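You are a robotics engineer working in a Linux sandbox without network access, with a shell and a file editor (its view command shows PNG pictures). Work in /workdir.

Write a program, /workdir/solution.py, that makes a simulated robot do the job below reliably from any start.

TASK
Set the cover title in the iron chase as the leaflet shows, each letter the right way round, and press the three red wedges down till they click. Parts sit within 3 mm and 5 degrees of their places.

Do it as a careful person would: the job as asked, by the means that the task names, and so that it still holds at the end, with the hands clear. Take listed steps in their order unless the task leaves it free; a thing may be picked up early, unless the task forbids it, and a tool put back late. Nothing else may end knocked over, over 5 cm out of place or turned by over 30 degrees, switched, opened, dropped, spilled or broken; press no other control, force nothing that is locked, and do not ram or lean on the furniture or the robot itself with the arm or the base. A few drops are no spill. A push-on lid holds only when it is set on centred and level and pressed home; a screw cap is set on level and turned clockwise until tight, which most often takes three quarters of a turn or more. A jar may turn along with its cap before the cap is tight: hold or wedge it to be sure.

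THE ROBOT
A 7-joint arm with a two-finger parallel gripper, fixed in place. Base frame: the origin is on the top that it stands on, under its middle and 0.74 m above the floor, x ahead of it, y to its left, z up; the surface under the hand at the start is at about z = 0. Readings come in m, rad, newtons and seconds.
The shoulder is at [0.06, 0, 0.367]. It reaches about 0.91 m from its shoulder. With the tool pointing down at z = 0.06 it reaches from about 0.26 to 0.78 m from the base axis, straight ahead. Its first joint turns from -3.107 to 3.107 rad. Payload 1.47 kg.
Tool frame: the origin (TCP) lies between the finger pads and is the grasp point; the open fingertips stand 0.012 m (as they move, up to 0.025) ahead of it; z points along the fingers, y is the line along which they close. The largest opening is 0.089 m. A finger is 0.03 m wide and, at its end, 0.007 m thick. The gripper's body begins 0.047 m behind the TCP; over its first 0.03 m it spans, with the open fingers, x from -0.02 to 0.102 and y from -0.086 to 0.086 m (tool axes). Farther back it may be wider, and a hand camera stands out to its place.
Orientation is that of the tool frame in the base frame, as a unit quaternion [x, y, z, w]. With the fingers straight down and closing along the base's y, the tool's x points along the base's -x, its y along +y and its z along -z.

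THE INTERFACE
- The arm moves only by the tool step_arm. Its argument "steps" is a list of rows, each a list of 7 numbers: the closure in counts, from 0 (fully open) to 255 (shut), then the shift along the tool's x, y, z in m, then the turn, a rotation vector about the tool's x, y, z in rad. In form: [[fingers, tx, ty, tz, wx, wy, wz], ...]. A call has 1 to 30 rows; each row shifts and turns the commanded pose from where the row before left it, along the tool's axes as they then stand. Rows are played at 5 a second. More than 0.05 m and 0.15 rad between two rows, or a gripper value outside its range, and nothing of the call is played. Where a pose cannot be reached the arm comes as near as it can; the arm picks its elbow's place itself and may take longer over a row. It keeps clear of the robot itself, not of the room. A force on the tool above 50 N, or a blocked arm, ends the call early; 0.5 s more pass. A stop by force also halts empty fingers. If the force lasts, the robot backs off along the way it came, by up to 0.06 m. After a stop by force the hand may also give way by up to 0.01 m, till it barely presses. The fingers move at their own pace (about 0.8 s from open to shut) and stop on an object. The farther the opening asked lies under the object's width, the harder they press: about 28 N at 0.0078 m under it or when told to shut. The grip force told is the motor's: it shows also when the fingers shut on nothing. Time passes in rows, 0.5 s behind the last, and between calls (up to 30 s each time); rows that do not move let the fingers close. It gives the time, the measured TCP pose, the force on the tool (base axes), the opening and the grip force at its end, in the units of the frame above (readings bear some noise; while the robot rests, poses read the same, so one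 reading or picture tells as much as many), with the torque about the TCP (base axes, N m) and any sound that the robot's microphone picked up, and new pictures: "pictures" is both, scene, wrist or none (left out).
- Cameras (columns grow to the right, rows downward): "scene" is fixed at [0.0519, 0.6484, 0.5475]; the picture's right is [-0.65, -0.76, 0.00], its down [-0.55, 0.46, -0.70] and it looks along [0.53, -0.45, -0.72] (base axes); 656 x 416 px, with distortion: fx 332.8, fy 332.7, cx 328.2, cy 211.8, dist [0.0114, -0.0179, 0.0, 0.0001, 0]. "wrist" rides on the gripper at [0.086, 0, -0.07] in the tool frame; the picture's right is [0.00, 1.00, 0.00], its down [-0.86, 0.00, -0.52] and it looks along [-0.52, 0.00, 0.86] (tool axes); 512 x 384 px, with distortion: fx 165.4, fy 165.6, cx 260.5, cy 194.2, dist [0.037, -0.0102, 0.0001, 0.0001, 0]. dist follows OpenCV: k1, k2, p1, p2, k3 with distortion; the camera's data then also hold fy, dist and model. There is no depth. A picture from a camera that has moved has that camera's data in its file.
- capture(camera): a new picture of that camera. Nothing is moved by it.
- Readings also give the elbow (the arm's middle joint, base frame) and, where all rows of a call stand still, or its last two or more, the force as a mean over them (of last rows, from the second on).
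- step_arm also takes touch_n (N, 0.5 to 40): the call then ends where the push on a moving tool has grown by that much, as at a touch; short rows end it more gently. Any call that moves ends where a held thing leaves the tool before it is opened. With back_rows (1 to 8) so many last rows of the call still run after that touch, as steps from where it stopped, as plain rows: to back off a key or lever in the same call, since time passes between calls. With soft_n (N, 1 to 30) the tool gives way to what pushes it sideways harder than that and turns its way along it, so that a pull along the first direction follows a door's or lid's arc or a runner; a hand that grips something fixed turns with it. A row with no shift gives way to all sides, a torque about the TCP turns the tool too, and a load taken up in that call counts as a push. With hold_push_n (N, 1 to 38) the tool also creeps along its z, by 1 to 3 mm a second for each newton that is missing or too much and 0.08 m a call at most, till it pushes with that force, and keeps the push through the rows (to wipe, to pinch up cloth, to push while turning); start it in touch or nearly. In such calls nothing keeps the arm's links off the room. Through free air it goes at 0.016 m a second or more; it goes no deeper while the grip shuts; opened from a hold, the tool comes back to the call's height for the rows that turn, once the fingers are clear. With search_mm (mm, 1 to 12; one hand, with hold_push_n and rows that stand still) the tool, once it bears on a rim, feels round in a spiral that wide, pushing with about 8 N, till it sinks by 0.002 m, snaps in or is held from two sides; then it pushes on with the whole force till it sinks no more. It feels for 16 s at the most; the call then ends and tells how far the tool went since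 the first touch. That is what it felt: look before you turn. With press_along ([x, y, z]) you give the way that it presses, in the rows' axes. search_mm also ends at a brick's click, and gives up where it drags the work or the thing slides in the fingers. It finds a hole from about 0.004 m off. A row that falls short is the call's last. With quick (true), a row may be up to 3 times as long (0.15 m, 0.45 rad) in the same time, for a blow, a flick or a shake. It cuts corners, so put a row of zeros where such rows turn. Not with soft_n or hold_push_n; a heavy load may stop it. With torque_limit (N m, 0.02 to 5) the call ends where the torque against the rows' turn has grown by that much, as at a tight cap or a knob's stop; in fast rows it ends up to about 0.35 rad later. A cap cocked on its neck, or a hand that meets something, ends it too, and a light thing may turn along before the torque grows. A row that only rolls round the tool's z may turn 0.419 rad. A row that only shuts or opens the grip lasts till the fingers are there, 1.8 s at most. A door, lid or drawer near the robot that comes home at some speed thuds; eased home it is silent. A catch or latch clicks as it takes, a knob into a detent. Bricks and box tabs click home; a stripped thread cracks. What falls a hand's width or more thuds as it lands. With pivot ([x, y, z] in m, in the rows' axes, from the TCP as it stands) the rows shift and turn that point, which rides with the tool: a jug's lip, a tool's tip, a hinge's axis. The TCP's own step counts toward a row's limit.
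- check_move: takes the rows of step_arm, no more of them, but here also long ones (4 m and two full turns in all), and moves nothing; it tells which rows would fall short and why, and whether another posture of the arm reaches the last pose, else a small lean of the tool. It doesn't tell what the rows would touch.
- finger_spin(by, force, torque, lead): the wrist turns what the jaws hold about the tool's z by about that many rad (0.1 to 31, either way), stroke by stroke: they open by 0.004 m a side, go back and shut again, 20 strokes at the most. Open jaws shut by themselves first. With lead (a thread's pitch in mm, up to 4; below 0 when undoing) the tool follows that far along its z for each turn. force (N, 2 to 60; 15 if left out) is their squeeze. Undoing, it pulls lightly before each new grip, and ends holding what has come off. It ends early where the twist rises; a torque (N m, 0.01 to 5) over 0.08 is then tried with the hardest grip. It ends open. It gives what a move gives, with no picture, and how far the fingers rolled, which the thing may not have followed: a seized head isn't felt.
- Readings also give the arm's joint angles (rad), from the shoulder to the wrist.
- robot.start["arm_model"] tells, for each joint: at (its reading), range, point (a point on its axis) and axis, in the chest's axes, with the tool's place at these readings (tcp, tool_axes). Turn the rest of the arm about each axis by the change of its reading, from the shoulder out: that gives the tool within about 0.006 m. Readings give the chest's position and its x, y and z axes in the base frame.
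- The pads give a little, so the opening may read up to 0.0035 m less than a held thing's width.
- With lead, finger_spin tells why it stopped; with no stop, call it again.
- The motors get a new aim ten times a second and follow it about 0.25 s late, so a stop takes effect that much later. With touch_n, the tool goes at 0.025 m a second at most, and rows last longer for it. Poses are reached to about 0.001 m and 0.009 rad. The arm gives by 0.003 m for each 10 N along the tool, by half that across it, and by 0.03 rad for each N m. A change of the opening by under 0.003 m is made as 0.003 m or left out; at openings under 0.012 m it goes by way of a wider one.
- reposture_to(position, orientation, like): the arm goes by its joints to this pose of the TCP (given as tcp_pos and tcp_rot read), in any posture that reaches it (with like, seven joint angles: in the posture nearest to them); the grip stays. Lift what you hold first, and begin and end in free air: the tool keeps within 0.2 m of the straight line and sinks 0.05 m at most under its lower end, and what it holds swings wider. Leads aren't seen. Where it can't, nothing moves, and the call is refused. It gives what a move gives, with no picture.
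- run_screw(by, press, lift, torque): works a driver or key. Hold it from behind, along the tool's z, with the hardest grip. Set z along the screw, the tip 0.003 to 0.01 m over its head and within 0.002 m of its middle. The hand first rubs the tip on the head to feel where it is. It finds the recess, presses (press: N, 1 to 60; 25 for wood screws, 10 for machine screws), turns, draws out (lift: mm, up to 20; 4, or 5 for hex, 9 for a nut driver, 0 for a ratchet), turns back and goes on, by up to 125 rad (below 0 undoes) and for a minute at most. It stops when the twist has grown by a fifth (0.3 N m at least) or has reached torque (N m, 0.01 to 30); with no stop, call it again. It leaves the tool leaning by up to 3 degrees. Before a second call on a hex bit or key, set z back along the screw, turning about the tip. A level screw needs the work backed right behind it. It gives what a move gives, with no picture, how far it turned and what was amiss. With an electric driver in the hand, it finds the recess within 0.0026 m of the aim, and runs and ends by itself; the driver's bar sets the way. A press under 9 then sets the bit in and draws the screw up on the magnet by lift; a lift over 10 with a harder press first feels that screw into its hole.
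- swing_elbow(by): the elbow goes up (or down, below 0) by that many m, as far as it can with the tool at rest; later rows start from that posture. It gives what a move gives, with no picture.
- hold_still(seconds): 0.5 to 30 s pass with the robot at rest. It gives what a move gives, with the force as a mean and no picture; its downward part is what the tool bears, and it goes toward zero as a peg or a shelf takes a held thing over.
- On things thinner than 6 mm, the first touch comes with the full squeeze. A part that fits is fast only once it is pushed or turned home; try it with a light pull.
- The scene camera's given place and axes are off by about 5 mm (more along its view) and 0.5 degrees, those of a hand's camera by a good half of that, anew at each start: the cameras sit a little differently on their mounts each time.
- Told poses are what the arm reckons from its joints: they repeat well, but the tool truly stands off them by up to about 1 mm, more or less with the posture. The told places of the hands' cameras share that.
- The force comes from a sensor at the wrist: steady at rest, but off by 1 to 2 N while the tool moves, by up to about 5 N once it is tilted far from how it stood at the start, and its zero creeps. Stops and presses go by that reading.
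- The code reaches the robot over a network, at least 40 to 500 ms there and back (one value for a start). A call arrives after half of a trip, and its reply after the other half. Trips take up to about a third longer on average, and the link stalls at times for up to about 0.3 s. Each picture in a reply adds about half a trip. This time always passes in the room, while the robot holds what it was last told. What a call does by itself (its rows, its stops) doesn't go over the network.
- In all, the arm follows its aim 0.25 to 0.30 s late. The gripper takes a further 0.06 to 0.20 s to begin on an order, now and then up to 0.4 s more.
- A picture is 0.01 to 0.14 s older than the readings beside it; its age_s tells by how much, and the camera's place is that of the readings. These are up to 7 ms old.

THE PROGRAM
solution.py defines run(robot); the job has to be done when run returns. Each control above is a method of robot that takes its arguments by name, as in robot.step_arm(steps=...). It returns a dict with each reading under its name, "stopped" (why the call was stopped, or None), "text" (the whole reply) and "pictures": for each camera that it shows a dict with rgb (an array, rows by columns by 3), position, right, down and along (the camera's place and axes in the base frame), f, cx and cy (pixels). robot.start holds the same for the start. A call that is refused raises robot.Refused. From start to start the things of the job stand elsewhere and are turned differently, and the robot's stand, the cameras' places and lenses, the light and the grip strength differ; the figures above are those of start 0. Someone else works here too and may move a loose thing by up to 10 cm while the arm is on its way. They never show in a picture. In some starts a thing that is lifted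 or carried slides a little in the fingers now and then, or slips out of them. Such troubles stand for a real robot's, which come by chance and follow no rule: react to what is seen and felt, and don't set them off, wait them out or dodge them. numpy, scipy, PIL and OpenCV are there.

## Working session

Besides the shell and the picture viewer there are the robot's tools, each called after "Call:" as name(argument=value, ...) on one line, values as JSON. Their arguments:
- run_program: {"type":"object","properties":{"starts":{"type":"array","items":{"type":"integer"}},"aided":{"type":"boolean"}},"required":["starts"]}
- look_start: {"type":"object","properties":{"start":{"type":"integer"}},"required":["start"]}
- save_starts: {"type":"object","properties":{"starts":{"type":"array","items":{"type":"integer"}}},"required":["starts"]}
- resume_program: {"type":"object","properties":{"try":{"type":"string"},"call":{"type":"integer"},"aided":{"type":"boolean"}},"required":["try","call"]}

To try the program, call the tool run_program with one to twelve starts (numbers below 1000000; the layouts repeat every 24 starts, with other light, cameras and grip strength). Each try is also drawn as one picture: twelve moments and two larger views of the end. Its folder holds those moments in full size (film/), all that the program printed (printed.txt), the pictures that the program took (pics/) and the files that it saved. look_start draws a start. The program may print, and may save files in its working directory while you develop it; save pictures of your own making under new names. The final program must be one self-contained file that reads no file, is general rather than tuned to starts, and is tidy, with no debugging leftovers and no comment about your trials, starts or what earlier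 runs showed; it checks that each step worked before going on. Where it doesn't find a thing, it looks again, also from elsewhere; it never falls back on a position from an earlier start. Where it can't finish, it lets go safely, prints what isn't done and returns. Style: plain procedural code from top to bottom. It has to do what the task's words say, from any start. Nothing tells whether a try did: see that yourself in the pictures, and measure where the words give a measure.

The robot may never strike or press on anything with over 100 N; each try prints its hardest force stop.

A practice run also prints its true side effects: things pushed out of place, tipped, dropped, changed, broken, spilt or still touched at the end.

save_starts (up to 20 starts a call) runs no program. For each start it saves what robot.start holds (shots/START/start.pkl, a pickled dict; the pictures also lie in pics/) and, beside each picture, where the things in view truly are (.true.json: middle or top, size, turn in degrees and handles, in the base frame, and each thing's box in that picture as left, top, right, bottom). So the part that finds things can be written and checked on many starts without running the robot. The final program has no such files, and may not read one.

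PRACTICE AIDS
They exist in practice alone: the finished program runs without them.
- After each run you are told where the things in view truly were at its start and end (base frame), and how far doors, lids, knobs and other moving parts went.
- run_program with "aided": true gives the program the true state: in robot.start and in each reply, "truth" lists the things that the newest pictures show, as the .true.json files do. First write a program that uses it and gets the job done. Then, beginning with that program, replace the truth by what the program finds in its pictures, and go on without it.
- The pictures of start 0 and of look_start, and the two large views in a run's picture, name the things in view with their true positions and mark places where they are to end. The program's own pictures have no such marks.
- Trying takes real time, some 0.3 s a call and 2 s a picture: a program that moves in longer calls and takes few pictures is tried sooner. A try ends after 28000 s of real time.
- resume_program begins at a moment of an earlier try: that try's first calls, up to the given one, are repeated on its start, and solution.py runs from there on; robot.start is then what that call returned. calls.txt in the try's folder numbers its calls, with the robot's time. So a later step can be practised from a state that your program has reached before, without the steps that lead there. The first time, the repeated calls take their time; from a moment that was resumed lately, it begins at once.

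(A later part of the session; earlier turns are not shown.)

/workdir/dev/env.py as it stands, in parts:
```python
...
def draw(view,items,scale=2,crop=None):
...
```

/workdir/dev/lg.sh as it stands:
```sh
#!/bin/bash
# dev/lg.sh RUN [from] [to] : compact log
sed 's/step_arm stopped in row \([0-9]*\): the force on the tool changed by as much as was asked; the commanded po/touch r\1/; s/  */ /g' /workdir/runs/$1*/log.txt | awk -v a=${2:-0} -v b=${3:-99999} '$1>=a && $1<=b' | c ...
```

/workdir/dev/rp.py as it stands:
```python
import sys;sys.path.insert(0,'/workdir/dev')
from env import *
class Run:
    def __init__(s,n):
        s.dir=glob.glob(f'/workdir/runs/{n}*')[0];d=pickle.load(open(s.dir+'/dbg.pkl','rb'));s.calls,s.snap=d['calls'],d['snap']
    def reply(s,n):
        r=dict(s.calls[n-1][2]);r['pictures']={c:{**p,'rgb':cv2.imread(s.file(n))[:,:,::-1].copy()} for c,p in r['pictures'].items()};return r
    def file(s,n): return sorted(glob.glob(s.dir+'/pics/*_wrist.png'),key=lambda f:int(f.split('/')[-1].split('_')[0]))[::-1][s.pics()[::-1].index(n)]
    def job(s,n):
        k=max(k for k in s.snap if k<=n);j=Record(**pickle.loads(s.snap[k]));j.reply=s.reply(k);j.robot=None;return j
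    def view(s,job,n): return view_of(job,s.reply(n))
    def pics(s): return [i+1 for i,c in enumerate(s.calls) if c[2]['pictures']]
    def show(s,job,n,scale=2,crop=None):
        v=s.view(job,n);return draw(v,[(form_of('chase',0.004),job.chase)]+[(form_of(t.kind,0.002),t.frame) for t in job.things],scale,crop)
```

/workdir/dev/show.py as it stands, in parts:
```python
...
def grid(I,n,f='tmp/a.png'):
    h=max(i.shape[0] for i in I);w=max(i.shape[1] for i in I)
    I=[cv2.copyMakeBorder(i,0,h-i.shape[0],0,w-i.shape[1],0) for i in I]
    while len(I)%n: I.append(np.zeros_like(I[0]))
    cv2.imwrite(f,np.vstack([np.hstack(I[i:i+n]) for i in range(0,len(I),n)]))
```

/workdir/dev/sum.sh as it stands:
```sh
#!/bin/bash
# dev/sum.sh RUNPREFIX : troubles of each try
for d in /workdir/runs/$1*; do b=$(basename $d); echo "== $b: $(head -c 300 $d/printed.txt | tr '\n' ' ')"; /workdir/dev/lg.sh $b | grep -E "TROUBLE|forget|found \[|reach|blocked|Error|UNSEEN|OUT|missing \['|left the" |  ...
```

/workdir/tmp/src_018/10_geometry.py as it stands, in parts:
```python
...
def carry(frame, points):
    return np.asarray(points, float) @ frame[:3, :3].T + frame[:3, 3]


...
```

Call:
run_program(starts=[72,73,75,76,77,78,79,87])

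```text
start 72: the program ran to its end; ended at 1209 s after 531 calls; force stops 0; side effects: none; picture: runs/021_start72/film.png
truly, at the start (base frame, m): iron chase middle [0.314, 0.168, 0.014], turned -36.0 degrees; letter n block middle [0.495, 0.469, 0.015], turned 149.0 degrees; letter e block middle [0.203, 0.485, 0.018], turned 32.0 degrees; letter d block middle [0.47, 0.323, 0.018], turned -178.0 degrees; letter r block middle [0.382, 0.324, 0.018], turned -26.0 degrees; letter a block middle [0.403, 0.409, 0.018], turned -113.0 degrees; letter g block middle [0.219, 0.603, 0.018], turned 32.0 degrees; flower block middle [0.329, 0.441, 0.018], turned 68.0 degrees; letter y block middle [0.405, 0.629, 0.018], turned 2.0 degrees; letter r block middle [0.276, 0.608, 0.018], turned -20.0 degrees; letter a block middle [0.164, 0.553, 0.018], turned -27.0 degrees; letter i block middle [0.27, 0.312, 0.018], turned -99.0 degrees; letter d block middle [0.324, 0.652, 0.015], turned 41.0 degrees; flower block middle [0.251, 0.376, 0.018], turned -128.0 degrees; long bar middle [0.455, -0.238, 0.015], turned -170.0 degrees; long bar middle [0.277, -0.041, 0.015], turned 50.0 degrees
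truly, at the end (base frame, m): iron chase middle [0.315, 0.169, 0.014], turned -36.0 degrees; letter n block middle [0.273, 0.234, 0.021], turned -36.0 degrees; letter e block middle [0.289, 0.222, 0.021], turned -36.0 degrees; letter d block middle [0.306, 0.21, 0.021], turned -36.0 degrees; letter r block middle [0.324, 0.198, 0.021], turned -36.0 degrees; letter a block middle [0.342, 0.184, 0.021], turned -36.0 degrees; letter g block middle [0.36, 0.171, 0.021], turned -36.0 degrees; flower block middle [0.341, 0.138, 0.021], turned -36.0 degrees; letter y block middle [0.263, 0.194, 0.021], turned -36.0 degrees; letter r block middle [0.281, 0.181, 0.021], turned -36.0 degrees; letter a block middle [0.299, 0.168, 0.021], turned -36.0 degrees; letter i block middle [0.313, 0.158, 0.021], turned 144.0 degrees; letter d block middle [0.327, 0.148, 0.021], turned -36.0 degrees; flower block middle [0.248, 0.205, 0.021], turned 144.0 degrees; long bar middle [0.282, 0.153, 0.018], turned 144.0 degrees; long bar middle [0.33, 0.221, 0.018], turned -36.0 degrees
The title is set and the wedges have clicked.
cpu 54 real 1472 s, sim 1209 s, troubles 0

start 73: the program ran to its end; ended at 819 s after 331 calls; force stops 0; side effects: none; picture: runs/021_start73/film.png
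truly, at the start (base frame, m): iron chase middle [0.3, 0.29, 0.014], turned -90.0 degrees; letter n block middle [0.435, 0.345, 0.018], turned 64.0 degrees; letter e block middle [0.458, 0.48, 0.018], turned 25.0 degrees; letter d block middle [0.315, 0.728, 0.018], turned 16.0 degrees; letter r block middle [0.474, 0.535, 0.018], turned -140.0 degrees; letter a block middle [0.204, 0.68, 0.018], turned -110.0 degrees; letter g block middle [0.471, 0.586, 0.018], turned -177.0 degrees; flower block middle [0.421, 0.295, 0.018], turned 112.0 degrees; letter y block middle [0.131, 0.583, 0.011], turned 162.0 degrees; letter r block middle [0.366, 0.455, 0.018], turned 172.0 degrees; letter a block middle [0.192, 0.735, 0.018], turned -103.0 degrees; letter i block middle [0.287, 0.509, 0.018], turned 170.0 degrees; letter d block middle [0.226, 0.416, 0.018], turned -91.0 degrees; flower block middle [0.156, 0.628, 0.018], turned 11.0 degrees; long bar middle [0.442, 0.04, 0.015], turned -119.0 degrees; long bar middle [0.262, 0.07, 0.015], turned -113.0 degrees
truly, at the end (base frame, m): iron chase middle [0.3, 0.29, 0.014], turned -90.0 degrees; letter n block middle [0.329, 0.362, 0.021], turned 90.0 degrees; letter e block middle [0.329, 0.342, 0.021], turned -90.0 degrees; letter d block middle [0.315, 0.728, 0.018], turned 16.0 degrees; letter r block middle [0.474, 0.535, 0.018], turned -140.0 degrees; letter a block middle [0.329, 0.277, 0.021], turned -90.0 degrees; letter g block middle [0.329, 0.254, 0.021], turned -90.0 degrees; flower block middle [0.291, 0.364, 0.021], turned 90.0 degrees; letter y block middle [0.229, 0.445, 0.018], turned -115.0 degrees; letter r block middle [0.329, 0.299, 0.021], turned -90.0 degrees; letter a block middle [0.192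, 0.735, 0.018], turned -103.0 degrees; letter i block middle [0.287, 0.509, 0.018], turned 170.0 degrees; letter d block middle [0.329, 0.321, 0.021], turned -90.0 degrees; flower block middle [0.156, 0.628, 0.018], turned 11.0 degrees; long bar middle [0.442, 0.04, 0.015], turned -119.0 degrees; long bar middle [0.352, 0.306, 0.018], turned -90.0 degrees
Stopped: the hand can't be freed.
Not done: the letter Y is not seen in its place; the letter R is not seen in its place; the letter A is not seen in its place; the letter I is not seen in its place; the letter D is not seen in its place; a flower block is not seen in its place; the long bar is not seen in its place; the side bar is not seen in its place; the short wedge is not seen in its place; the short wedge is not seen in its place; the long wedge is not seen in its place.
cpu 41 real 894 s, sim 819 s, troubles 7

start 75: the program ran to its end; ended at 1862 s after 899 calls; force stops 0; side effects: none; picture: runs/021_start75/film.png
truly, at the start (base frame, m): iron chase middle [0.286, 0.302, 0.014], turned -89.0 degrees; letter n block middle [0.347, 0.469, 0.018], turned 98.0 degrees; letter e block middle [0.479, 0.562, 0.015], turned -69.0 degrees; letter d block middle [0.319, 0.545, 0.018], turned -143.0 degrees; letter r block middle [0.261, 0.506, 0.018], turned -81.0 degrees; letter a block middle [0.154, 0.749, 0.018], turned 17.0 degrees; letter g block middle [0.244, 0.446, 0.018], turned 83.0 degrees; flower block middle [0.34, 0.183, 0.018], turned 102.0 degrees; letter y block middle [0.252, 0.742, 0.018], turned -41.0 degrees; letter r block middle [0.199, 0.485, 0.018], turned 106.0 degrees; letter a block middle [0.447, 0.374, 0.018], turned -179.0 degrees; letter i block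 middle [0.377, 0.712, 0.018], turned -47.0 degrees; letter d block middle [0.217, 0.672, 0.018], turned -44.0 degrees; flower block middle [0.166, 0.358, 0.018], turned -90.0 degrees; long bar middle [0.416, 0.148, 0.015], turned 70.0 degrees; long bar middle [0.396, 0.034, 0.015], turned -20.0 degrees
truly, at the end (base frame, m): iron chase middle [0.286, 0.302, 0.014], turned -89.0 degrees; letter n block middle [0.314, 0.374, 0.021], turned 91.0 degrees; letter e block middle [0.314, 0.354, 0.021], turned -89.0 degrees; letter d block middle [0.315, 0.334, 0.021], turned -89.0 degrees; letter r block middle [0.277, 0.337, 0.021], turned -89.0 degrees; letter a block middle [0.277, 0.314, 0.021], turned -89.0 degrees; letter g block middle [0.316, 0.267, 0.021], turned -89.0 degrees; flower block middle [0.276, 0.377, 0.021], turned 91.0 degrees; letter y block middle [0.276, 0.359, 0.021], turned -89.0 degrees; letter r block middle [0.315, 0.312, 0.021], turned -89.0 degrees; letter a block middle [0.315, 0.29, 0.021], turned -89.0 degrees; letter i block middle [0.277, 0.297, 0.021], turned -89.0 degrees; letter d block middle [0.277, 0.28, 0.021], turned -89.0 degrees; flower block middle [0.278, 0.262, 0.021], turned -89.0 degrees; long bar middle [0.337, 0.32, 0.018], turned 91.0 degrees; long bar middle [0.254, 0.319, 0.018], turned 91.0 degrees
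Stopped: the long wedge could not be got into its place.
Not done: the long wedge has not clicked.
cpu 89 real 2151 s, sim 1862 s, troubles 11

start 76: the program ran to its end; ended at 1772 s after 700 calls; force stops 0; side effects: none; picture: runs/021_start76/film.png
truly, at the start (base frame, m): iron chase middle [0.3, 0.24, 0.014], turned -90.0 degrees; letter n block middle [0.403, 0.315, 0.018], turned -14.0 degrees; letter e block middle [0.264, 0.409, 0.018], turned -26.0 degrees; letter d block middle [0.48, 0.627, 0.018], turned -123.0 degrees; letter r block middle [0.174, 0.697, 0.016], turned 6.0 degrees; letter a block middle [0.452, 0.502, 0.018], turned 85.0 degrees; letter g block middle [0.148, 0.528, 0.016], turned -132.0 degrees; flower block middle [0.389, 0.712, 0.007], turned 63.0 degrees; letter y block middle [0.179, 0.297, 0.018], turned -9.0 degrees; letter r block middle [0.158, 0.463, 0.018], turned 86.0 degrees; letter a block middle [0.148, 0.349, 0.016], turned -70.0 degrees; letter i block middle [0.276, 0.655, 0.018], turned 10.0 degrees; letter d block middle [0.403, 0.449, 0.018], turned -149.0 degrees; flower block middle [0.208, 0.366, 0.018], turned -176.0 degrees; long bar middle [0.44, 0.102, 0.015], turned -114.0 degrees; long bar middle [0.491, -0.017, 0.015], turned 157.0 degrees
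truly, at the end (base frame, m): iron chase middle [0.301, 0.24, 0.014], turned -90.0 degrees; letter n block middle [0.329, 0.312, 0.021], turned -90.0 degrees; letter e block middle [0.329, 0.292, 0.021], turned -90.0 degrees; letter d block middle [0.291, 0.219, 0.021], turned -90.0 degrees; letter r block middle [0.291, 0.275, 0.021], turned -90.0 degrees; letter a block middle [0.291, 0.253, 0.021], turned -90.0 degrees; letter g block middle [0.329, 0.205, 0.021], turned -90.0 degrees; flower block middle [0.291, 0.201, 0.021], turned 90.0 degrees; letter y block middle [0.291, 0.297, 0.021], turned -90.0 degrees; letter r block middle [0.329, 0.25, 0.021], turned -90.0 degrees; letter a block middle [0.329, 0.228, 0.021], turned -90.0 degrees; letter i block middle [0.291, 0.235, 0.021], turned 90.0 degrees; letter d block middle [0.329, 0.272, 0.021], turned -90.0 degrees; flower block middle [0.291, 0.315, 0.021], turned -90.0 degrees; long bar middle [0.352, 0.258, 0.018], turned -90.0 degrees; long bar middle [0.269, 0.258, 0.018], turned -90.0 degrees
The title is set and the wedges have clicked.
cpu 70 real 2035 s, sim 1772 s, troubles 5

start 77: the program ran to its end; ended at 1678 s after 684 calls; force stops 0; side effects: none; picture: runs/021_start77/film.png
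truly, at the start (base frame, m): iron chase middle [0.295, 0.296, 0.014], turned -90.0 degrees; letter n block middle [0.424, 0.329, 0.018], turned 38.0 degrees; letter e block middle [0.381, 0.722, 0.018], turned 132.0 degrees; letter d block middle [0.431, 0.382, 0.018], turned 116.0 degrees; letter r block middle [0.182, 0.418, 0.018], turned 134.0 degrees; letter a block middle [0.156, 0.524, 0.018], turned 97.0 degrees; letter g block middle [0.323, 0.703, 0.018], turned -30.0 degrees; flower block middle [0.497, 0.621, 0.007], turned 25.0 degrees; letter y block middle [0.15, 0.317, 0.018], turned -77.0 degrees; letter r block middle [0.153, 0.659, 0.018], turned -49.0 degrees; letter a block middle [0.201, 0.674, 0.018], turned 170.0 degrees; letter i block middle [0.303, 0.424, 0.018], turned 180.0 degrees; letter d block middle [0.312, 0.521, 0.018], turned -39.0 degrees; flower block middle [0.249, 0.45, 0.018], turned 130.0 degrees; long bar middle [0.286, 0.066, 0.015], turned 13.0 degrees; long bar middle [0.283, 0.163, 0.015], turned -178.0 degrees
truly, at the end (base frame, m): iron chase middle [0.296, 0.297, 0.014], turned -90.0 degrees; letter n block middle [0.325, 0.368, 0.021], turned 90.0 degrees; letter e block middle [0.325, 0.348, 0.021], turned -90.0 degrees; letter d block middle [0.325, 0.328, 0.021], turned -90.0 degrees; letter r block middle [0.325, 0.306, 0.021], turned -90.0 degrees; letter a block middle [0.324, 0.284, 0.021], turned -90.0 degrees; letter g block middle [0.324, 0.261, 0.021], turned -90.0 degrees; flower block middle [0.286, 0.257, 0.021], turned 90.0 degrees; letter y block middle [0.287, 0.353, 0.021], turned -90.0 degrees; letter r block middle [0.287, 0.332, 0.021], turned -90.0 degrees; letter a block middle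 [0.287, 0.309, 0.021], turned -90.0 degrees; letter i block middle [0.286, 0.292, 0.021], turned -90.0 degrees; letter d block middle [0.286, 0.275, 0.021], turned -90.0 degrees; flower block middle [0.287, 0.372, 0.021], turned 90.0 degrees; long bar middle [0.264, 0.314, 0.018], turned -90.0 degrees; long bar middle [0.347, 0.314, 0.018], turned -90.0 degrees
The title is set and the wedges have clicked.
cpu 68 real 1866 s, sim 1678 s, troubles 2

start 78: the program ran to its end; ended at 1323 s after 548 calls; force stops 1, the hardest at 63 N; side effects: none; picture: runs/021_start78/film.png
truly, at the start (base frame, m): iron chase middle [0.319, 0.18, 0.014], turned -3.0 degrees; letter n block middle [0.453, 0.335, 0.018], turned -135.0 degrees; letter e block middle [0.467, 0.401, 0.018], turned -2.0 degrees; letter d block middle [0.433, 0.464, 0.018], turned -35.0 degrees; letter r block middle [0.23, 0.623, 0.018], turned 29.0 degrees; letter a block middle [0.361, 0.447, 0.018], turned -105.0 degrees; letter g block middle [0.332, 0.32, 0.018], turned 22.0 degrees; flower block middle [0.291, 0.428, 0.018], turned 57.0 degrees; letter y block middle [0.188, 0.31, 0.018], turned 133.0 degrees; letter r block middle [0.178, 0.58, 0.018], turned 18.0 degrees; letter a block middle [0.327, 0.643, 0.018], turned -130.0 degrees; letter i block middle [0.428, 0.387, 0.018], turned 131.0 degrees; letter d block middle [0.204, 0.53, 0.018], turned -149.0 degrees; flower block middle [0.268, 0.329, 0.018], turned 28.0 degrees; long bar middle [0.326, -0.117, 0.015], turned -175.0 degrees; long bar middle [0.403, -0.031, 0.015], turned 126.0 degrees
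truly, at the end (base frame, m): iron chase middle [0.32, 0.181, 0.014], turned -3.0 degrees; letter n block middle [0.249, 0.213, 0.021], turned -3.0 degrees; letter e block middle [0.269, 0.212, 0.021], turned -3.0 degrees; letter d block middle [0.29, 0.211, 0.021], turned -3.0 degrees; letter r block middle [0.285, 0.173, 0.021], turned -3.0 degrees; letter a block middle [0.334, 0.209, 0.021], turned -3.0 degrees; letter g block middle [0.357, 0.208, 0.021], turned -3.0 degrees; flower block middle [0.359, 0.169, 0.021], turned -3.0 degrees; letter y block middle [0.263, 0.174, 0.021], turned -3.0 degrees; letter r block middle [0.312, 0.21, 0.021], turned -3.0 degrees; letter a block middle [0.307, 0.172, 0.021], turned -3.0 degrees; letter i block middle [0.324, 0.171, 0.021], turned -3.0 degrees; letter d block middle [0.341, 0.17, 0.021], turned -3.0 degrees; flower block middle [0.245, 0.175, 0.021], turned -3.0 degrees; long bar middle [0.301, 0.15, 0.018], turned 177.0 degrees; long bar middle [0.305, 0.233, 0.018], turned 177.0 degrees
The title is set and the wedges have clicked.
cpu 62 real 1552 s, sim 1323 s, troubles 1

start 79: the program ran to its end; ended at 1181 s after 529 calls; force stops 0; side effects: none; picture: runs/021_start79/film.png
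truly, at the start (base frame, m): iron chase middle [0.289, 0.224, 0.014], turned 8.0 degrees; letter n block middle [0.441, 0.405, 0.018], turned 26.0 degrees; letter e block middle [0.192, 0.552, 0.018], turned 67.0 degrees; letter d block middle [0.33, 0.546, 0.018], turned 74.0 degrees; letter r block middle [0.295, 0.657, 0.018], turned 159.0 degrees; letter a block middle [0.341, 0.386, 0.018], turned -2.0 degrees; letter g block middle [0.373, 0.443, 0.018], turned 111.0 degrees; flower block middle [0.385, 0.557, 0.018], turned -170.0 degrees; letter y block middle [0.148, 0.608, 0.018], turned 111.0 degrees; letter r block middle [0.291, 0.393, 0.018], turned -103.0 degrees; letter a block middle [0.208, 0.406, 0.018], turned 53.0 degrees; letter i block middle [0.456, 0.596, 0.018], turned 166.0 degrees; letter d block middle [0.214, 0.677, 0.018], turned 165.0 degrees; flower block middle [0.443, 0.208, 0.018], turned -168.0 degrees; long bar middle [0.201, -0.13, 0.015], turned 88.0 degrees; long bar middle [0.236, 0.064, 0.015], turned 36.0 degrees
truly, at the end (base frame, m): iron chase middle [0.289, 0.225, 0.014], turned 8.0 degrees; letter n block middle [0.214, 0.244, 0.021], turned 8.0 degrees; letter e block middle [0.234, 0.246, 0.021], turned 8.0 degrees; letter d block middle [0.254, 0.249, 0.021], turned 8.0 degrees; letter r block middle [0.256, 0.211, 0.021], turned 8.0 degrees; letter a block middle [0.298, 0.255, 0.021], turned 8.0 degrees; letter g block middle [0.32, 0.258, 0.021], turned 8.0 degrees; flower block middle [0.33, 0.221, 0.021], turned -172.0 degrees; letter y block middle [0.234, 0.208, 0.021], turned 8.0 degrees; letter r block middle [0.276, 0.252, 0.021], turned 8.0 degrees; letter a block middle [0.278, 0.214, 0.021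], turned 8.0 degrees; letter i block middle [0.295, 0.216, 0.021], turned 8.0 degrees; letter d block middle [0.312, 0.219, 0.021], turned 8.0 degrees; flower block middle [0.216, 0.205, 0.021], turned -172.0 degrees; long bar middle [0.276, 0.191, 0.018], turned -172.0 degrees; long bar middle [0.265, 0.273, 0.018], turned 8.0 degrees
The title is set and the wedges have clicked.
cpu 53 real 1462 s, sim 1181 s, troubles 0

start 87: the program ran to its end; ended at 1508 s after 690 calls; force stops 0; side effects: none; picture: runs/021_start87/film.png
truly, at the start (base frame, m): iron chase middle [0.3, 0.19, 0.014], turned -90.0 degrees; letter n block middle [0.191, 0.291, 0.018], turned 7.0 degrees; letter e block middle [0.437, 0.144, 0.018], turned 148.0 degrees; letter d block middle [0.229, 0.485, 0.018], turned 120.0 degrees; letter r block middle [0.415, 0.364, 0.018], turned 174.0 degrees; letter a block middle [0.449, 0.241, 0.018], turned 141.0 degrees; letter g block middle [0.132, 0.519, 0.011], turned 178.0 degrees; flower block middle [0.3, 0.449, 0.018], turned -4.0 degrees; letter y block middle [0.247, 0.61, 0.018], turned 153.0 degrees; letter r block middle [0.144, 0.434, 0.015], turned -37.0 degrees; letter a block middle [0.423, 0.46, 0.018], turned -165.0 degrees; letter i block middle [0.295, 0.326, 0.018], turned -147.0 degrees; letter d block middle [0.147, 0.588, 0.016], turned 139.0 degrees; flower block middle [0.37, 0.493, 0.018], turned -162.0 degrees; long bar middle [0.426, -0.278, 0.008], turned 176.0 degrees; long bar middle [0.145, 0.249, 0.009], turned 90.0 degrees
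truly, at the end (base frame, m): iron chase middle [0.3, 0.19, 0.014], turned -90.0 degrees; letter n block middle [0.329, 0.262, 0.021], turned 90.0 degrees; letter e block middle [0.329, 0.242, 0.021], turned -90.0 degrees; letter d block middle [0.329, 0.221, 0.021], turned -90.0 degrees; letter r block middle [0.329, 0.199, 0.021], turned -90.0 degrees; letter a block middle [0.329, 0.177, 0.021], turned -90.0 degrees; letter g block middle [0.329, 0.154, 0.021], turned -90.0 degrees; flower block middle [0.29, 0.265, 0.021], turned 90.0 degrees; letter y block middle [0.291, 0.247, 0.021], turned -90.0 degrees; letter r block middle [0.291, 0.225, 0.021], turned -90.0 degrees; letter a block middle [0.291, 0.202, 0.021], turned -90.0 degrees; letter i block middle [0.291, 0.185, 0.021], turned -90.0 degrees; letter d block middle [0.291, 0.168, 0.021], turned -90.0 degrees; flower block middle [0.291, 0.15, 0.021], turned -90.0 degrees; long bar middle [0.321, 0.385, 0.014], turned 32.0 degrees; long bar middle [0.352, 0.207, 0.018], turned 90.0 degrees
Stopped: the long bar could not be got into its place.
Not done: the long bar is not seen in its place; the side bar is not seen in its place; the short wedge is not seen in its place; the short wedge is not seen in its place; the long wedge is not seen in its place.
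cpu 79 real 1690 s, sim 1508 s, troubles 14
```

```bash
cd /workdir; dev/sum.sh 021 10 140
```

```text
== 021_start72: The title is set and the wedges have clicked. cpu 54 real 1472 s, sim 1209 s, troubles 0 
 453 1033.7 form NUNSEEN *[-2.5 0.4 2.9] (17)
 507 1151.8 form NUNSEEN *[-2.5 0.2 1.5] sh[-1.0 -1.8 0.2] (19)
== 021_start73: Stopped: the hand can't be freed. Not done: the letter Y is not seen in its place; the letter R is not seen in its place; the letter A is not seen in its place; the letter I is not seen in its place; the letter D is not seen in its place; a flower block is not seen in its place; the long bar is not 
 38 98.7 forget [Y [130.4 583.8 11.0] up[ 1.0 -0.0 0.0] m0.75 r0.00]
 275 694.4 T travel : the arm refuses a pose
 277 699.3 forget [Y [229.5 455.5 61.5] up[1.0 0.0 0.0] m0.70 r0.61]
 284 716.4 scan for ['Y'] found [Y [229.4 455.0 17.1] up[ 1.0 -0.0 0.0] m0.72 r0.00]
 292 737.6 forget [Y [229.4 455.0 17.1] up[ 1.0 -0.0 0.0] m0.72 r0.00]
 304 768.3 T travel : the arm refuses a pose
 305 770.2 T travel : the arm refuses a pose
 306 772.0 T travel : the arm refuses a pose
 307 774.0 T travel : the arm refuses a pose
 308 775.9 T travel : the arm refuses a pose
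== 021_start75: Stopped: the long wedge could not be got into its place. Not done: the long wedge has not clicked. cpu 89 real 2151 s, sim 1862 s, troubles 11 
 38 79.9 ! step_arm stopped in row 5: the held thing left the tool; the commanded pose is now the measured one [0.2 0.1 0.0]
 38 81.4 T take : stopped in row 5: the held thing left the tool; the commanded pose is now the measured one
 39 82.5 forget [long bar [415.2 147.5 44.2] m0.73 r0.00]
 44 88.2 scan for ['long bar', 'long bar'] found [long bar [418.2 145.9 14.9] m0.76 r0.00]
 75 151.9 forget [E [476.7 562.0 15.7] up[-0.0 -0.2 1.0] m0.62 r0.79]
 127 240.2 scan for ['E'] found [E [476.7 562.1 16.0] up[-0.0 -0.2 1.0] m0.60 r0.78]
 605 1281.1 ! reposture_to the held thing left the tool; the commanded pose is now the measured one [-0.4 -0.6 -0.4]
 605 1283.5 T travel : the held thing left the tool; the commanded pose is now the measured one
 606 1284.8 forget [long wedge [371.1 -97.2 68.9] up[0.1 0.8 0.5] m0.82 r0.00]
 610 1292.5 scan for ['long wedge'] found [long wedge [ 377.8 -136.5 14.1] up[-0.0 1.0 0.3] m0.76 r0.00]
== 021_start76: The title is set and the wedges have clicked. cpu 70 real 2035 s, sim 1772 s, troubles 5 
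 38 101.8 forget [* [387.9 711.4 7.0] up[-1.0 0.0 0.0] m0.76 r0.00]
 163 421.6 forget [Y [178.8 295.5 17.5] m0.67 r0.84]
 163 421.6 scan for ['Y'] found [Y [199.6 246.5 17.5] m0.68 r0.80]
 342 880.8 ! reposture_to the held thing left the tool; the commanded pose is now the measured one [ 0.4 0.1 -0.7]
 342 882.5 T travel : the held thing left the tool; the commanded pose is now the measured one
 343 884.0 forget [I [296.8 628.6 59.0] m0.73 r0.87]
 347 892.6 scan for ['I'] found [I [263.1 639.2 13.1] up[-1.0 -0.0 -0.0] m0.82 r0.00]
 355 912.8 forget [I [263.1 639.2 13.1] up[-1.0 -0.0 -0.0] m0.82 r0.00]
 461 1171.2 ! step_arm [ 0.5 -0.6 -0.5] out of reach, approached as far as the arm can: row 2 (row 2: the arm would meet the robot's body; s
 461 1172.8 T lower : a pose is out of reach
== 021_start77: The title is set and the wedges have clicked. cpu 68 real 1866 s, sim 1678 s, troubles 2 
 38 93.1 forget [* [496.2 621.6 7.3] up[-1.0 -0.0 0.0] m0.65 r0.00]
 428 1068.5 forget [* [284.8 461.7 17.5] m0.67 r0.20]
 428 1068.5 T refresh : a flower block is not where it was
 433 1076.0 scan for ['*', '*'] found [* [283.7 461.6 17.6] up[-0.0 -0.0 -1.0] m0.76 r0.00]
 441 1096.1 forget [* [283.7 461.6 17.6] up[-0.0 -0.0 -1.0] m0.76 r0.00]
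 605 1485.0 T travel : the arm refuses a pose
 607 1489.0 forget [short wedge [284.6 461.7 60.0] up[-0.0 1.0 0.3] m0.83 r0.00]
 614 1505.7 scan for ['short wedge', 'short wedge'] found [short wedge [284.2 462.2 14.3] up[-0.0 1.0 0.3] m0.82 r0.00]
== 021_start78: The title is set and the wedges have clicked. cpu 62 real 1552 s, sim 1323 s, troubles 1 
 35 87.4 forget [long bar [403.8 -31.5 15.0] m0.77 r0.00]
 35 87.4 T refresh : the long bar is not where it was
 40 96.8 scan for ['long bar', 'long bar'] found [long bar [304.0 -22.9 15.0] m0.80 r0.00]
 241 587.8 forget [side bar [146.8 231.8 13.8] m0.78 r0.00]
 428 1039.0 scan for ['side bar'] found [side bar [146.5 231.6 13.7] m0.77 r0.00]
 471 1150.0 form NUNSEEN *[-1.9 0.6 0.5] (17)
 524 1265.1 form NUNSEEN *[-2.2 0.5 0.5] (19)
== 021_start79: The title is set and the wedges have clicked. cpu 53 real 1462 s, sim 1181 s, troubles 0 
 505 1124.3 form NUNSEEN *[-2.4 0.4 0.7] sh[-1.4 -1.1 1.2] (19)
== 021_start87: Stopped: the long bar could not be got into its place. Not done: the long bar is not seen in its place; the side bar is not seen in its place; the short wedge is not seen in its place; the short wedge is not seen in its place; the long wedge is not seen in its place. cpu 79 real 1690 s, sim 1508 s, 
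 38 92.4 forget [G [132.7 519.1 11.0] up[1.0 0.0 0.0] m0.78 r0.00]
 195 455.8 T travel : the arm refuses a pose
 196 457.1 forget [G [259.8 457.7 160.6] up[0.6 0.6 0.5] m0.67 r0.63]
 205 483.8 scan for ['G'] found [G [274.9 452.4 17.5] m0.76 r0.92]
 337 787.7 form NUNSEEN EUNSEEN RUNSEEN (7)
 448 1042.3 T travel : the arm refuses a pose
 450 1046.6 forget [long bar [321.1 385.3 57.4] up[-0.0 1.0 -0.0] m0.79 r0.00]
 457 1065.1 scan for ['long bar', 'long bar'] found [long bar [322.9 384.7 13.4] up[-0.0 1.0 0.1] m0.76 r0.00]
 468 1088.0 T travel : the arm refuses a pose
 470 1091.7 forget [long bar [320.8 385.3 54.1] up[ 0.0 1.0 -0.0] m0.76 r0.00]
```

```bash
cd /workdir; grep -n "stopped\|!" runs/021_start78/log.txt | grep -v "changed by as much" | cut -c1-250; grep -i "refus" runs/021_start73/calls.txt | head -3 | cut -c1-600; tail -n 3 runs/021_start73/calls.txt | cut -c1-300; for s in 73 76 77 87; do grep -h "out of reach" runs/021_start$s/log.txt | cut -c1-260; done
```

```text
517: 528 1275.1     ! step_arm stopped in row 3: the force on the tool passed its limit at 63 N (the readings are from af snap [ 0.6 -0.9  0.9]
521: 532 1284.0     ! step_arm  snap [-5.1 -3.5 21.4]
525: 536 1297.0     ! step_arm  snap [-3.7 -5.0 18.5]
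323 814.9 s reposture_to
324 816.0 s step_arm
325 819.1 s reposture_to
 461 1171.2       ! step_arm   [ 0.5 -0.6 -0.5] out of reach, approached as far as the arm can: row 2 (row 2: the arm would meet the robot's body; short by 0.004 m and 0.0 rad)
 461 1172.8     TROUBLE in lower : a pose is out of reach
```

```bash
cd /workdir && sed -i 's/            if n != .step_arm.: _log/            if n not in ("step_arm", "reposture_to"): _log/' dev/dbg.py; sed -i "s#/workdir/runs/\$1\*/log.txt |#/workdir/runs/\$1*/log.txt | grep -v '\\\\. reposture_to' |#" dev/lg.sh; cat dev/lg.sh | tail -1; dev/lg.sh 021_start75 585 900 | grep -v "chase \[\|hold_still\|free_hand" | head -120 | cut -c1-150
```

```text
sed 's/step_arm stopped in row \([0-9]*\): the force on the tool changed by as much as was asked; the commanded po/touch r\1/; s/  */ /g' /workdir/runs/$1*/log.txt | grep -v '\. reposture_to' | awk -v a=${2:-0} -v b=${3:-99999} '$1>=a && $1<=b' | cut -c1-190
 586 1239.9 refresh [ 0.0 -0.0 0.1] [-0.0 0.0 0.3]
 589 1247.2 took: opening 32.0 width 31.2 q [ 1.2 0.6 -0.0 2.1 0.0 0.5 1.2]
 591 1249.6 in hand [-0.1 0.2 -0.2] [-0.0 0.7 -0.1]
 592 1249.6 ! touch r15 [ 0.2 -0.5 0.3]
 592 1253.4 lowered: off [-0.4 0.4 1.9] [ 0.2 0.2 -0.1] q [1.0 0.3 0.0 2.7 0.1 0.1 1.0]
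 596 1259.3 form (7)
 596 1259.3 -> miss [0.4 0.1 0.1] 0.3 deg things 23
 596 1259.3 advance <long wedge>
 596 1259.3 inspect [long wedge [ 266.0 -173.9 8.4] up[-0.0 1.0 0.3] m0.82 r0.00]
 598 1265.8 refresh [0.2 0.1 0.0] [0.0 0.2 0.1]
 598 1265.8 stage [long wedge [ 266.2 -174.0 8.5] up[0.0 1.0 0.3] m0.82 r0.00] <long wedge>
 601 1272.3 refresh [-0.0 0.1 0.0] [0.0 0.0 0.0]
 604 1281.1 took: opening 50.0 width 49.2 q [-0.8 0.1 -0.1 2.8 0.5 0.5 0.5]
 604 1281.1 put_down
 605 1281.1 ! reposture_to the held thing left the tool; the commanded pose is now the measured one [-0.4 -0.6 -0.4]
 605 1283.5 TROUBLE in travel : the held thing left the tool; the commanded pose is now the measured one
 605 1283.5 recover
 606 1284.8 forget [long wedge [371.1 -97.2 68.9] up[0.1 0.8 0.5] m0.82 r0.00]
 606 1284.8 look_round
 610 1292.5 scan for ['long wedge'] found [long wedge [ 377.8 -136.5 14.1] up[-0.0 1.0 0.3] m0.76 r0.00]
 610 1292.5 advance <long wedge>
 610 1292.5 inspect [long wedge [ 377.8 -136.5 14.1] up[-0.0 1.0 0.3] m0.76 r0.00]
 612 1295.2 refresh [ 0.5 -0.5 1.4] [-0.0 -1.5 -0.4]
 612 1295.2 stage [long wedge [ 377.9 -138.1 14.0] up[0.0 1.0 0.3] m0.76 r0.00] <long wedge>
 615 1301.2 refresh [-0.1 1.2 -2.3] [0.0 0.3 0.1]
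 618 1309.5 took: opening 50.0 width 49.2 q [-0.5 0.2 -0.0 2.6 0.7 0.4 0.8]
 618 1309.5 put_down
 621 1316.0 in hand [-0.3 -0.0 -1.4] [ 0.1 1.1 -0.2]
 622 1316.0 ! touch r19 [0.6 0.4 1.3]
 622 1320.6 lowered: off [-0.4 0.2 1.7] [-0.1 0.0 0.1] q [ 1.5 1.3 -0.0 1.0 -0.6 1.7 2.6]
 624 1324.2 advance <long wedge>
 624 1324.2 inspect [long wedge [271.4 467.6 15.8] m0.76 r0.00]
 627 1328.6 refresh [-0.8 6.1 0.1] [0.0 0.0 2.0]
 627 1328.6 set_in [long wedge [266.9 471.8 15.9] m0.76 r0.00] <long wedge>
 630 1335.5 refresh [-0.1 0.6 -0.0] [-0.0 -0.0 -0.5]
 633 1343.8 took: opening 50.0 width 49.2 q [ 1.1 0.6 0.1 2.1 -0.1 0.5 -1.1]
 635 1346.2 in hand [-0.1 0.0 -0.1] [-0.3 1.6 0.2]
 636 1346.2 ! touch r10 [ 0.4 -0.9 0.9]
 636 1349.1 lowered: off [-0.0 -0.3 12.0] [ 0.0 -0.1 -0.1] q [ 0.8 0.3 -0.0 2.7 -0.1 0.2 -0.8]
 639 1352.5 in hand [-0.0 0.0 -0.0] [ 0.0 1.5 -0.1]
 640 1352.5 ! touch r11 [ 0.1 -0.6 0.1]
 640 1355.4 lowered: off [-0.3 0.8 11.2] [-0.0 0.2 -0.0] q [ 0.8 0.3 -0.0 2.7 -0.1 0.2 -0.7]
 643 1358.7 in hand [ 0.1 -0.0 0.0] [-0.2 1.6 0.2]
 644 1358.7 ! touch r11 [ 0.2 -0.2 0.2]
 644 1361.6 lowered: off [ 0.5 -0.2 11.7] [-0.1 -0.2 -0.2] q [ 0.8 0.3 -0.1 2.7 -0.2 0.2 -0.6]
 645 1363.2 TROUBLE in set_in : the long wedge does not go into its place
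 645 1363.2 recover
 647 1366.0 set_down_here
 647 1366.0 forget [long wedge [272.6 466.7 57.1] m0.76 r0.00]
 648 1366.0 ! touch r23 [ 0.1 -1.1 0.9]
 650 1374.3 look_round
 654 1378.8 scan for ['long wedge'] found [long wedge [272.2 464.9 14.3] up[0.0 1.0 0.3] m0.89 r0.00]
 654 1378.8 advance <long wedge>
 654 1378.8 inspect [long wedge [272.2 464.9 14.3] up[0.0 1.0 0.3] m0.89 r0.00]
 656 1381.2 refresh [0.1 0.0 0.1] [ 0.0 -0.1 -0.0]
 656 1381.2 stage [long wedge [272.3 464.8 14.4] up[-0.0 1.0 0.3] m0.89 r0.00] <long wedge>
 659 1387.8 refresh [-0.0 0.2 0.0] [ 0.0 -0.0 -0.0]
 662 1396.3 took: opening 50.0 width 49.2 q [1.1 0.5 0.0 2.2 0.7 0.3 1.7]
 662 1396.3 put_down
 665 1402.8 TROUBLE in travel : there is no free way for the hand
 665 1402.8 recover
 667 1406.5 set_down_here
 667 1406.5 forget [long wedge [271.9 466.9 61.1] up[0.0 1.0 0.3] m0.89 r0.00]
 668 1406.5 ! touch r26 [ 0.5 -0.9 0.3]
 670 1415.6 look_round
 674 1423.0 scan for ['long wedge'] found [long wedge [269.8 466.0 14.4] up[-0.0 1.0 0.3] m0.86 r0.00]
 674 1423.0 advance <long wedge>
 674 1423.0 inspect [long wedge [269.8 466.0 14.4] up[-0.0 1.0 0.3] m0.86 r0.00]
 676 1425.5 refresh [-0.0 -0.1 0.3] [0.0 0.2 0.1]
 676 1425.5 stage [long wedge [270.0 465.9 14.4] up[0.0 1.0 0.3] m0.86 r0.00] <long wedge>
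 680 1431.5 refresh [ 0.0 -0.0 0.2] [0.0 0.0 0.0]
 683 1439.4 took: opening 50.0 width 49.2 q [ 0.8 0.9 0.1 1.6 0.6 1.3 -2.5]
 683 1439.4 put_down
 686 1444.1 in hand [ 0.6 -0.2 -0.4] [ 0.1 1.3 -0.0]
 687 1444.1 ! touch r20 [0.2 0.1 0.9]
 687 1448.7 lowered: off [-0.3 -0.2 0.4] [ 0.0 -0.0 -0.1] q [ 1.4 0.7 -0.1 2.0 -1.0 0.6 -0.8]
 689 1452.6 advance <long wedge>
 689 1452.6 inspect [long wedge [271.5 466.8 15.8] m0.86 r0.00]
 691 1456.2 refresh [-0.0 -0.7 0.1] [ 0.0 -0.0 -0.0]
 691 1456.2 set_in [long wedge [272.2 466.7 15.9] m0.86 r0.00] <long wedge>
 694 1463.6 refresh [-0.1 0.0 0.1] [ 0.0 0.0 -0.1]
 697 1471.6 took: opening 50.0 width 49.2 q [ 1.2 0.6 -0.0 2.1 0.0 0.5 1.3]
 699 1475.6 in hand [ 1.8 -0.0 -1.2] [-0.1 -8.7 -0.0]
 700 1475.6 ! touch r14 [-0.3 1.7 0.9]
 700 1479.2 lowered: off [-1.7 1.0 5.4] [ 0.4 -0.3 -0.1] q [ 0.3 0.4 0.4 2.8 0.3 -0.1 -1.2]
 703 1483.5 in hand [ 0.3 -0.2 -1.0] [ 0.2 -4.2 -0.1]
 704 1483.5 ! touch r14 [ 0.0 -0.4 1.0]
 704 1487.0 lowered: off [-1.0 -0.0 8.1] [0.2 0.2 0.2] q [ 0.5 0.4 0.3 2.6 1.6 0.0 -2.4]
 707 1490.7 in hand [ 0.6 -0.1 -1.0] [-0.1 -1.5 0.5]
 708 1490.7 ! touch r13 [-0.4 1.2 1.2]
 708 1494.0 lowered: off [-1.6 0.2 9.8] [ 0.1 0.0 -0.3] q [ 0.7 0.3 0.1 2.6 1.7 0.1 -2.5]
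 709 1495.6 TROUBLE in set_in : the long wedge does not go into its place
 709 1495.6 recover
 711 1499.1 set_down_here
 711 1499.1 forget [long wedge [271.2 467.0 63.9] m0.86 r0.00]
 712 1499.1 ! touch r24 [ 0.0 -1.0 0.6]
 714 1507.8 look_round
 718 1513.3 scan for ['long wedge'] found [long wedge [270.9 464.9 14.4] up[0.0 1.0 0.3] m0.79 r0.00]
 718 1513.3 advance <long wedge>
 718 1513.3 inspect [long wedge [270.9 464.9 14.4] up[0.0 1.0 0.3] m0.79 r0.00]
 720 1515.7 refresh [ 0.7 2.6 -0.6] [ 6.6 -0.5 0.2]
 720 1515.7 stage [long wedge [271.8 466.0 16.7] up[0.0 1.0 0.1] m0.79 r0.00] <long wedge>
 724 1523.6 TROUBLE in travel : there is no free way for the hand
 724 1523.6 recover
 725 1525.3 advance <long wedge>
 725 1525.3 inspect [long wedge [271.8 466.0 16.7] up[0.0 1.0 0.1] m0.79 r0.00]
 729 1530.1 refresh [-0.1 0.3 -0.0] [1.3 0.0 2.9]
 729 1530.1 stage [long wedge [271.7 466.0 17.0] up[0.1 1.0 0.1] m0.79 r0.00] <long wedge>
 735 1540.8 refresh [-0.0 0.6 -0.4] [ 7.9 -0.3 0.8]
 737 1543.2 refresh [ 0.1 0.5 -0.2] [ 1.6 -0.0 0.3]
 738 1543.2 ! touch r16 [-0.1 -1.1 -0.1]
 739 1549.6 TROUBLE in take : the fingers met something beside the long wedge
 739 1549.6 recover
 740 1550.7 look_round
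 745 1558.2 advance <long wedge>
 745 1558.2 inspect [long wedge [271.8 466.7 18.1] up[ 0.1 1.0 -0.0] m0.79 r0.00]
 749 1563.0 refresh [-0.4 -3.4 1.2] [-17.3 0.6 -4.2]
 749 1563.0 stage [long wedge [271.5 465.7 14.6] up[0.0 1.0 0.3] m0.79 r0.00] <long wedge>
 753 1573.5 refresh [-0.0 -0.1 0.1] [0.0 0.1 0.0]
 756 1582.3 took: opening 50.0 width 49.2 q [ 0.5 0.8 0.4 2.5 -0.3 -0.8 -0.5]
```

```bash
cd /workdir && export OMP_NUM_THREADS=1 OPENBLAS_NUM_THREADS=1 && dev/lg.sh 021_start75 757 900 | grep -E "lowered|TROUBLE|miss|press|snap|form|END" | cut -c1-260 | head -40; dev/lg.sh 021_start78 520 540 | cut -c1-420; cat > tmp/i7.py <<'E'
import sys;sys.path.insert(0,'/workdir/dev')
from rp import *
R=Run('021_start75');job=R.job(624)
c=carry(job.chase,(0.07,0.01,0.01))
ims=[draw(R.view(job,n),[],3,(c,500)) for n in (635,643,699,707)]
grid(ims,2)
R=Run('021_start78')
for n in range(525,538): c=R.calls[n-1];print(n,c[0],{k:v for k,v in c[1].items() if k!='steps' and k!='like' and k!='orientation'},np.array(c[2]['tcp_pos'])*1e3,c[2]['contact_force'],c[2]['time_s'],c[2].get('heard'),c[2]['stopped'])
E
python tmp/i7.py
```

```text
 761 1593.5 lowered: off [0.7 0.3 1.1] [-0.1 -0.2 -0.3] q [1.1 1.0 0.0 1.3 0.1 1.3 0.2]
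 774 1618.8 lowered: off [-0.8 -0.0 11.0] [-0.0 -0.1 0.2] q [ 0.8 0.3 -0.0 2.7 -0.1 0.1 -0.8]
 778 1624.9 lowered: off [-0.2 -0.3 11.3] [ 0.3 0.3 -0.0] q [ 0.7 0.3 0.0 2.8 -0.0 0.1 -0.8]
 782 1631.1 lowered: off [-0.3 0.3 11.8] [-0.3 -0.1 0.2] q [ 0.7 0.3 -0.0 2.7 -0.1 0.1 -0.7]
 783 1632.7 TROUBLE in set_in : the long wedge does not go into its place
 803 1672.4 TROUBLE in travel : there is no free way for the hand
 825 1713.8 TROUBLE in lower : a pose is out of reach
 848 1758.9 lowered: off [-0.1 -0.1 0.8] [-0.0 0.0 0.1] q [1.1 1.0 0.0 1.4 0.2 1.2 0.3]
 861 1784.5 lowered: off [-0.3 0.0 6.4] [-0.1 0.0 0.1] q [-0.0 0.4 0.7 2.8 0.5 -0.2 -1.5]
 866 1794.0 lowered: off [-0.6 -0.0 9.1] [-0.1 -0.1 0.2] q [ 0.7 0.3 0.1 2.6 1.8 0.2 -2.5]
 870 1800.6 lowered: off [-0.5 -0.1 11.0] [-0.2 0.0 0.1] q [ 0.8 0.3 0.0 2.6 1.8 0.2 -2.6]
 871 1802.2 TROUBLE in set_in : the long wedge does not go into its place
 879 1816.4 form (10)
 879 1816.4 press [short wedge [235.0 353.2 18.9] m0.72 r0.00] <short wedge>
 883 1825.2 ! step_arm snap [-2.6 -5.9 20.7]
 884 1832.0 press [short wedge [235.4 281.1 18.9] m0.82 r0.00] <short wedge>
 887 1839.9 ! step_arm snap [-2.9 -3.9 19.9]
 898 1857.1 form lo[-0.3 0.3 0.1] N[-0.5 0.2 0.0] E[-1.0 0.4 0.4] D[-0.7 0.4 0.9] R[-0.5 0.3 0.3] A[-0.4 0.3 0.3] G[0.2 0.2 1.4] th[-0.1 0.5 0.1] *[-0.1 0.3 0.6] Y[0.2 0.2 0.7] R[-0.3 0.3 0.
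 899 1862.1 END lo[-0.3 0.3 0.1] N[-0.5 0.2 0.0] E[-1.0 0.4 0.4] D[-0.7 0.4 0.9] R[-0.5 0.3 0.3] A[-0.4 0.3 0.3] G[0.2 0.2 1.4] th[-0.1 0.5 0.1] *[-0.1 0.3 0.6] Y[0.2 0.2 0.7] R[-0.3 0.3 0.4
 520 1253.9 ! touch r16 [ 0.2 -1.2 0.5]
 520 1258.2 lowered: off [-0.6 0.1 1.8] [-0.1 0.2 0.2] q [ 0.5 0.4 0.0 2.5 -0.0 0.2 0.5]
 524 1265.1 chase [-0.9 0.7 0.0] [-0.0 -0.0 -0.7] match 0.73
 524 1265.1 form NUNSEEN *[-2.2 0.5 0.5] (19)
 524 1265.1 -> miss [0.0 0.2 0.2] 1.0 deg things 23
 524 1265.1 press [short wedge [264.5 133.4 19.0] m0.78 r0.00] <short wedge>
 527 1271.1 ! touch r15 [-0.4 -0.9 4.0]
 528 1275.1 ! step_arm stopped in row 3: the force on the tool passed its limit at 63 N (the readings are from af snap [ 0.6 -0.9 0.9]
 529 1278.8 press [short wedge [336.2 129.2 18.9] m0.81 r0.00] <short wedge>
 531 1280.1 ! touch r16 [ 0.5 -0.7 0.4]
 532 1284.0 ! step_arm snap [-5.1 -3.5 21.4]
 533 1290.5 press [long wedge [392.6 186.2 19.0] m0.81 r0.00] <long wedge>
 535 1293.2 ! touch r15 [ 0.7 -1.0 0.8]
 536 1297.0 ! step_arm snap [-3.7 -5.0 18.5]
525 step_arm {'pictures': 'none'} [318.4 188.6  79.6] [0.4, -0.8, 0.0] 1269.8 None None
526 reposture_to {'position': [0.2644796912773676, 0.13338232144480522, 0.08287617752606972]} [264.2 133.3  83. ] [0.3, -0.9, -0.2] 1271.1 None None
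527 step_arm {'pictures': 'none', 'touch_n': 3} [265.  133.3  54.6] [-0.4, -0.9, 4.0] 1275.1 None stopped in row 15: the force on the tool changed by as much as was asked; the commanded pose now lies on the row's line, as far along as the tool got
528 step_arm {'hold_push_n': 20, 'pictures': 'none'} [265.7 133.7  53.5] [0.6, -0.9, 0.9] 1276.5 snap stopped in row 3: the force on the tool passed its limit at 63 N (the readings are from after the stop); the commanded pose is now the measured one
529 step_arm {'pictures': 'none'} [264.4 132.9  82.5] [0.6, -0.8, -0.1] 1278.8 None None
530 reposture_to {'position': [0.33623122408934336, 0.1292139847962131, 0.082789085756384]} [336.6 128.6  83.1] [0.4, -1.1, 0.2] 1280.1 None None
531 step_arm {'pictures': 'none', 'touch_n': 3} [336.2 129.   54.4] [0.5, -0.7, 0.4] 1284.0 None stopped in row 16: the force on the tool changed by as much as was asked; the commanded pose now lies on the row's line, as far along as the tool got
532 step_arm {'hold_push_n': 20, 'pictures': 'none'} [336.5 129.6  53.4] [-5.1, -3.5, 21.4] 1287.8 snap None
533 step_arm {'pictures': 'none'} [335.7 128.2  81.5] [0.5, -0.8, 0.1] 1290.5 None None
534 reposture_to {'position': [0.39261121702472407, 0.18616943063619085, 0.08289929851087409]} [392.8 185.9  82.5] [0.3, -1.0, -0.1] 1293.2 None None
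535 step_arm {'pictures': 'none', 'touch_n': 3} [393.  185.9  54.5] [0.7, -1.0, 0.8] 1297.0 None stopped in row 15: the force on the tool changed by as much as was asked; the commanded pose now lies on the row's line, as far along as the tool got
536 step_arm {'hold_push_n': 20, 'pictures': 'none'} [393.7 186.2  53.2] [-3.7, -5.0, 18.5] 1300.8 snap None
537 step_arm {'pictures': 'none'} [391.4 186.1  81.8] [0.4, -0.9, 0.1] 1303.5 None None
```

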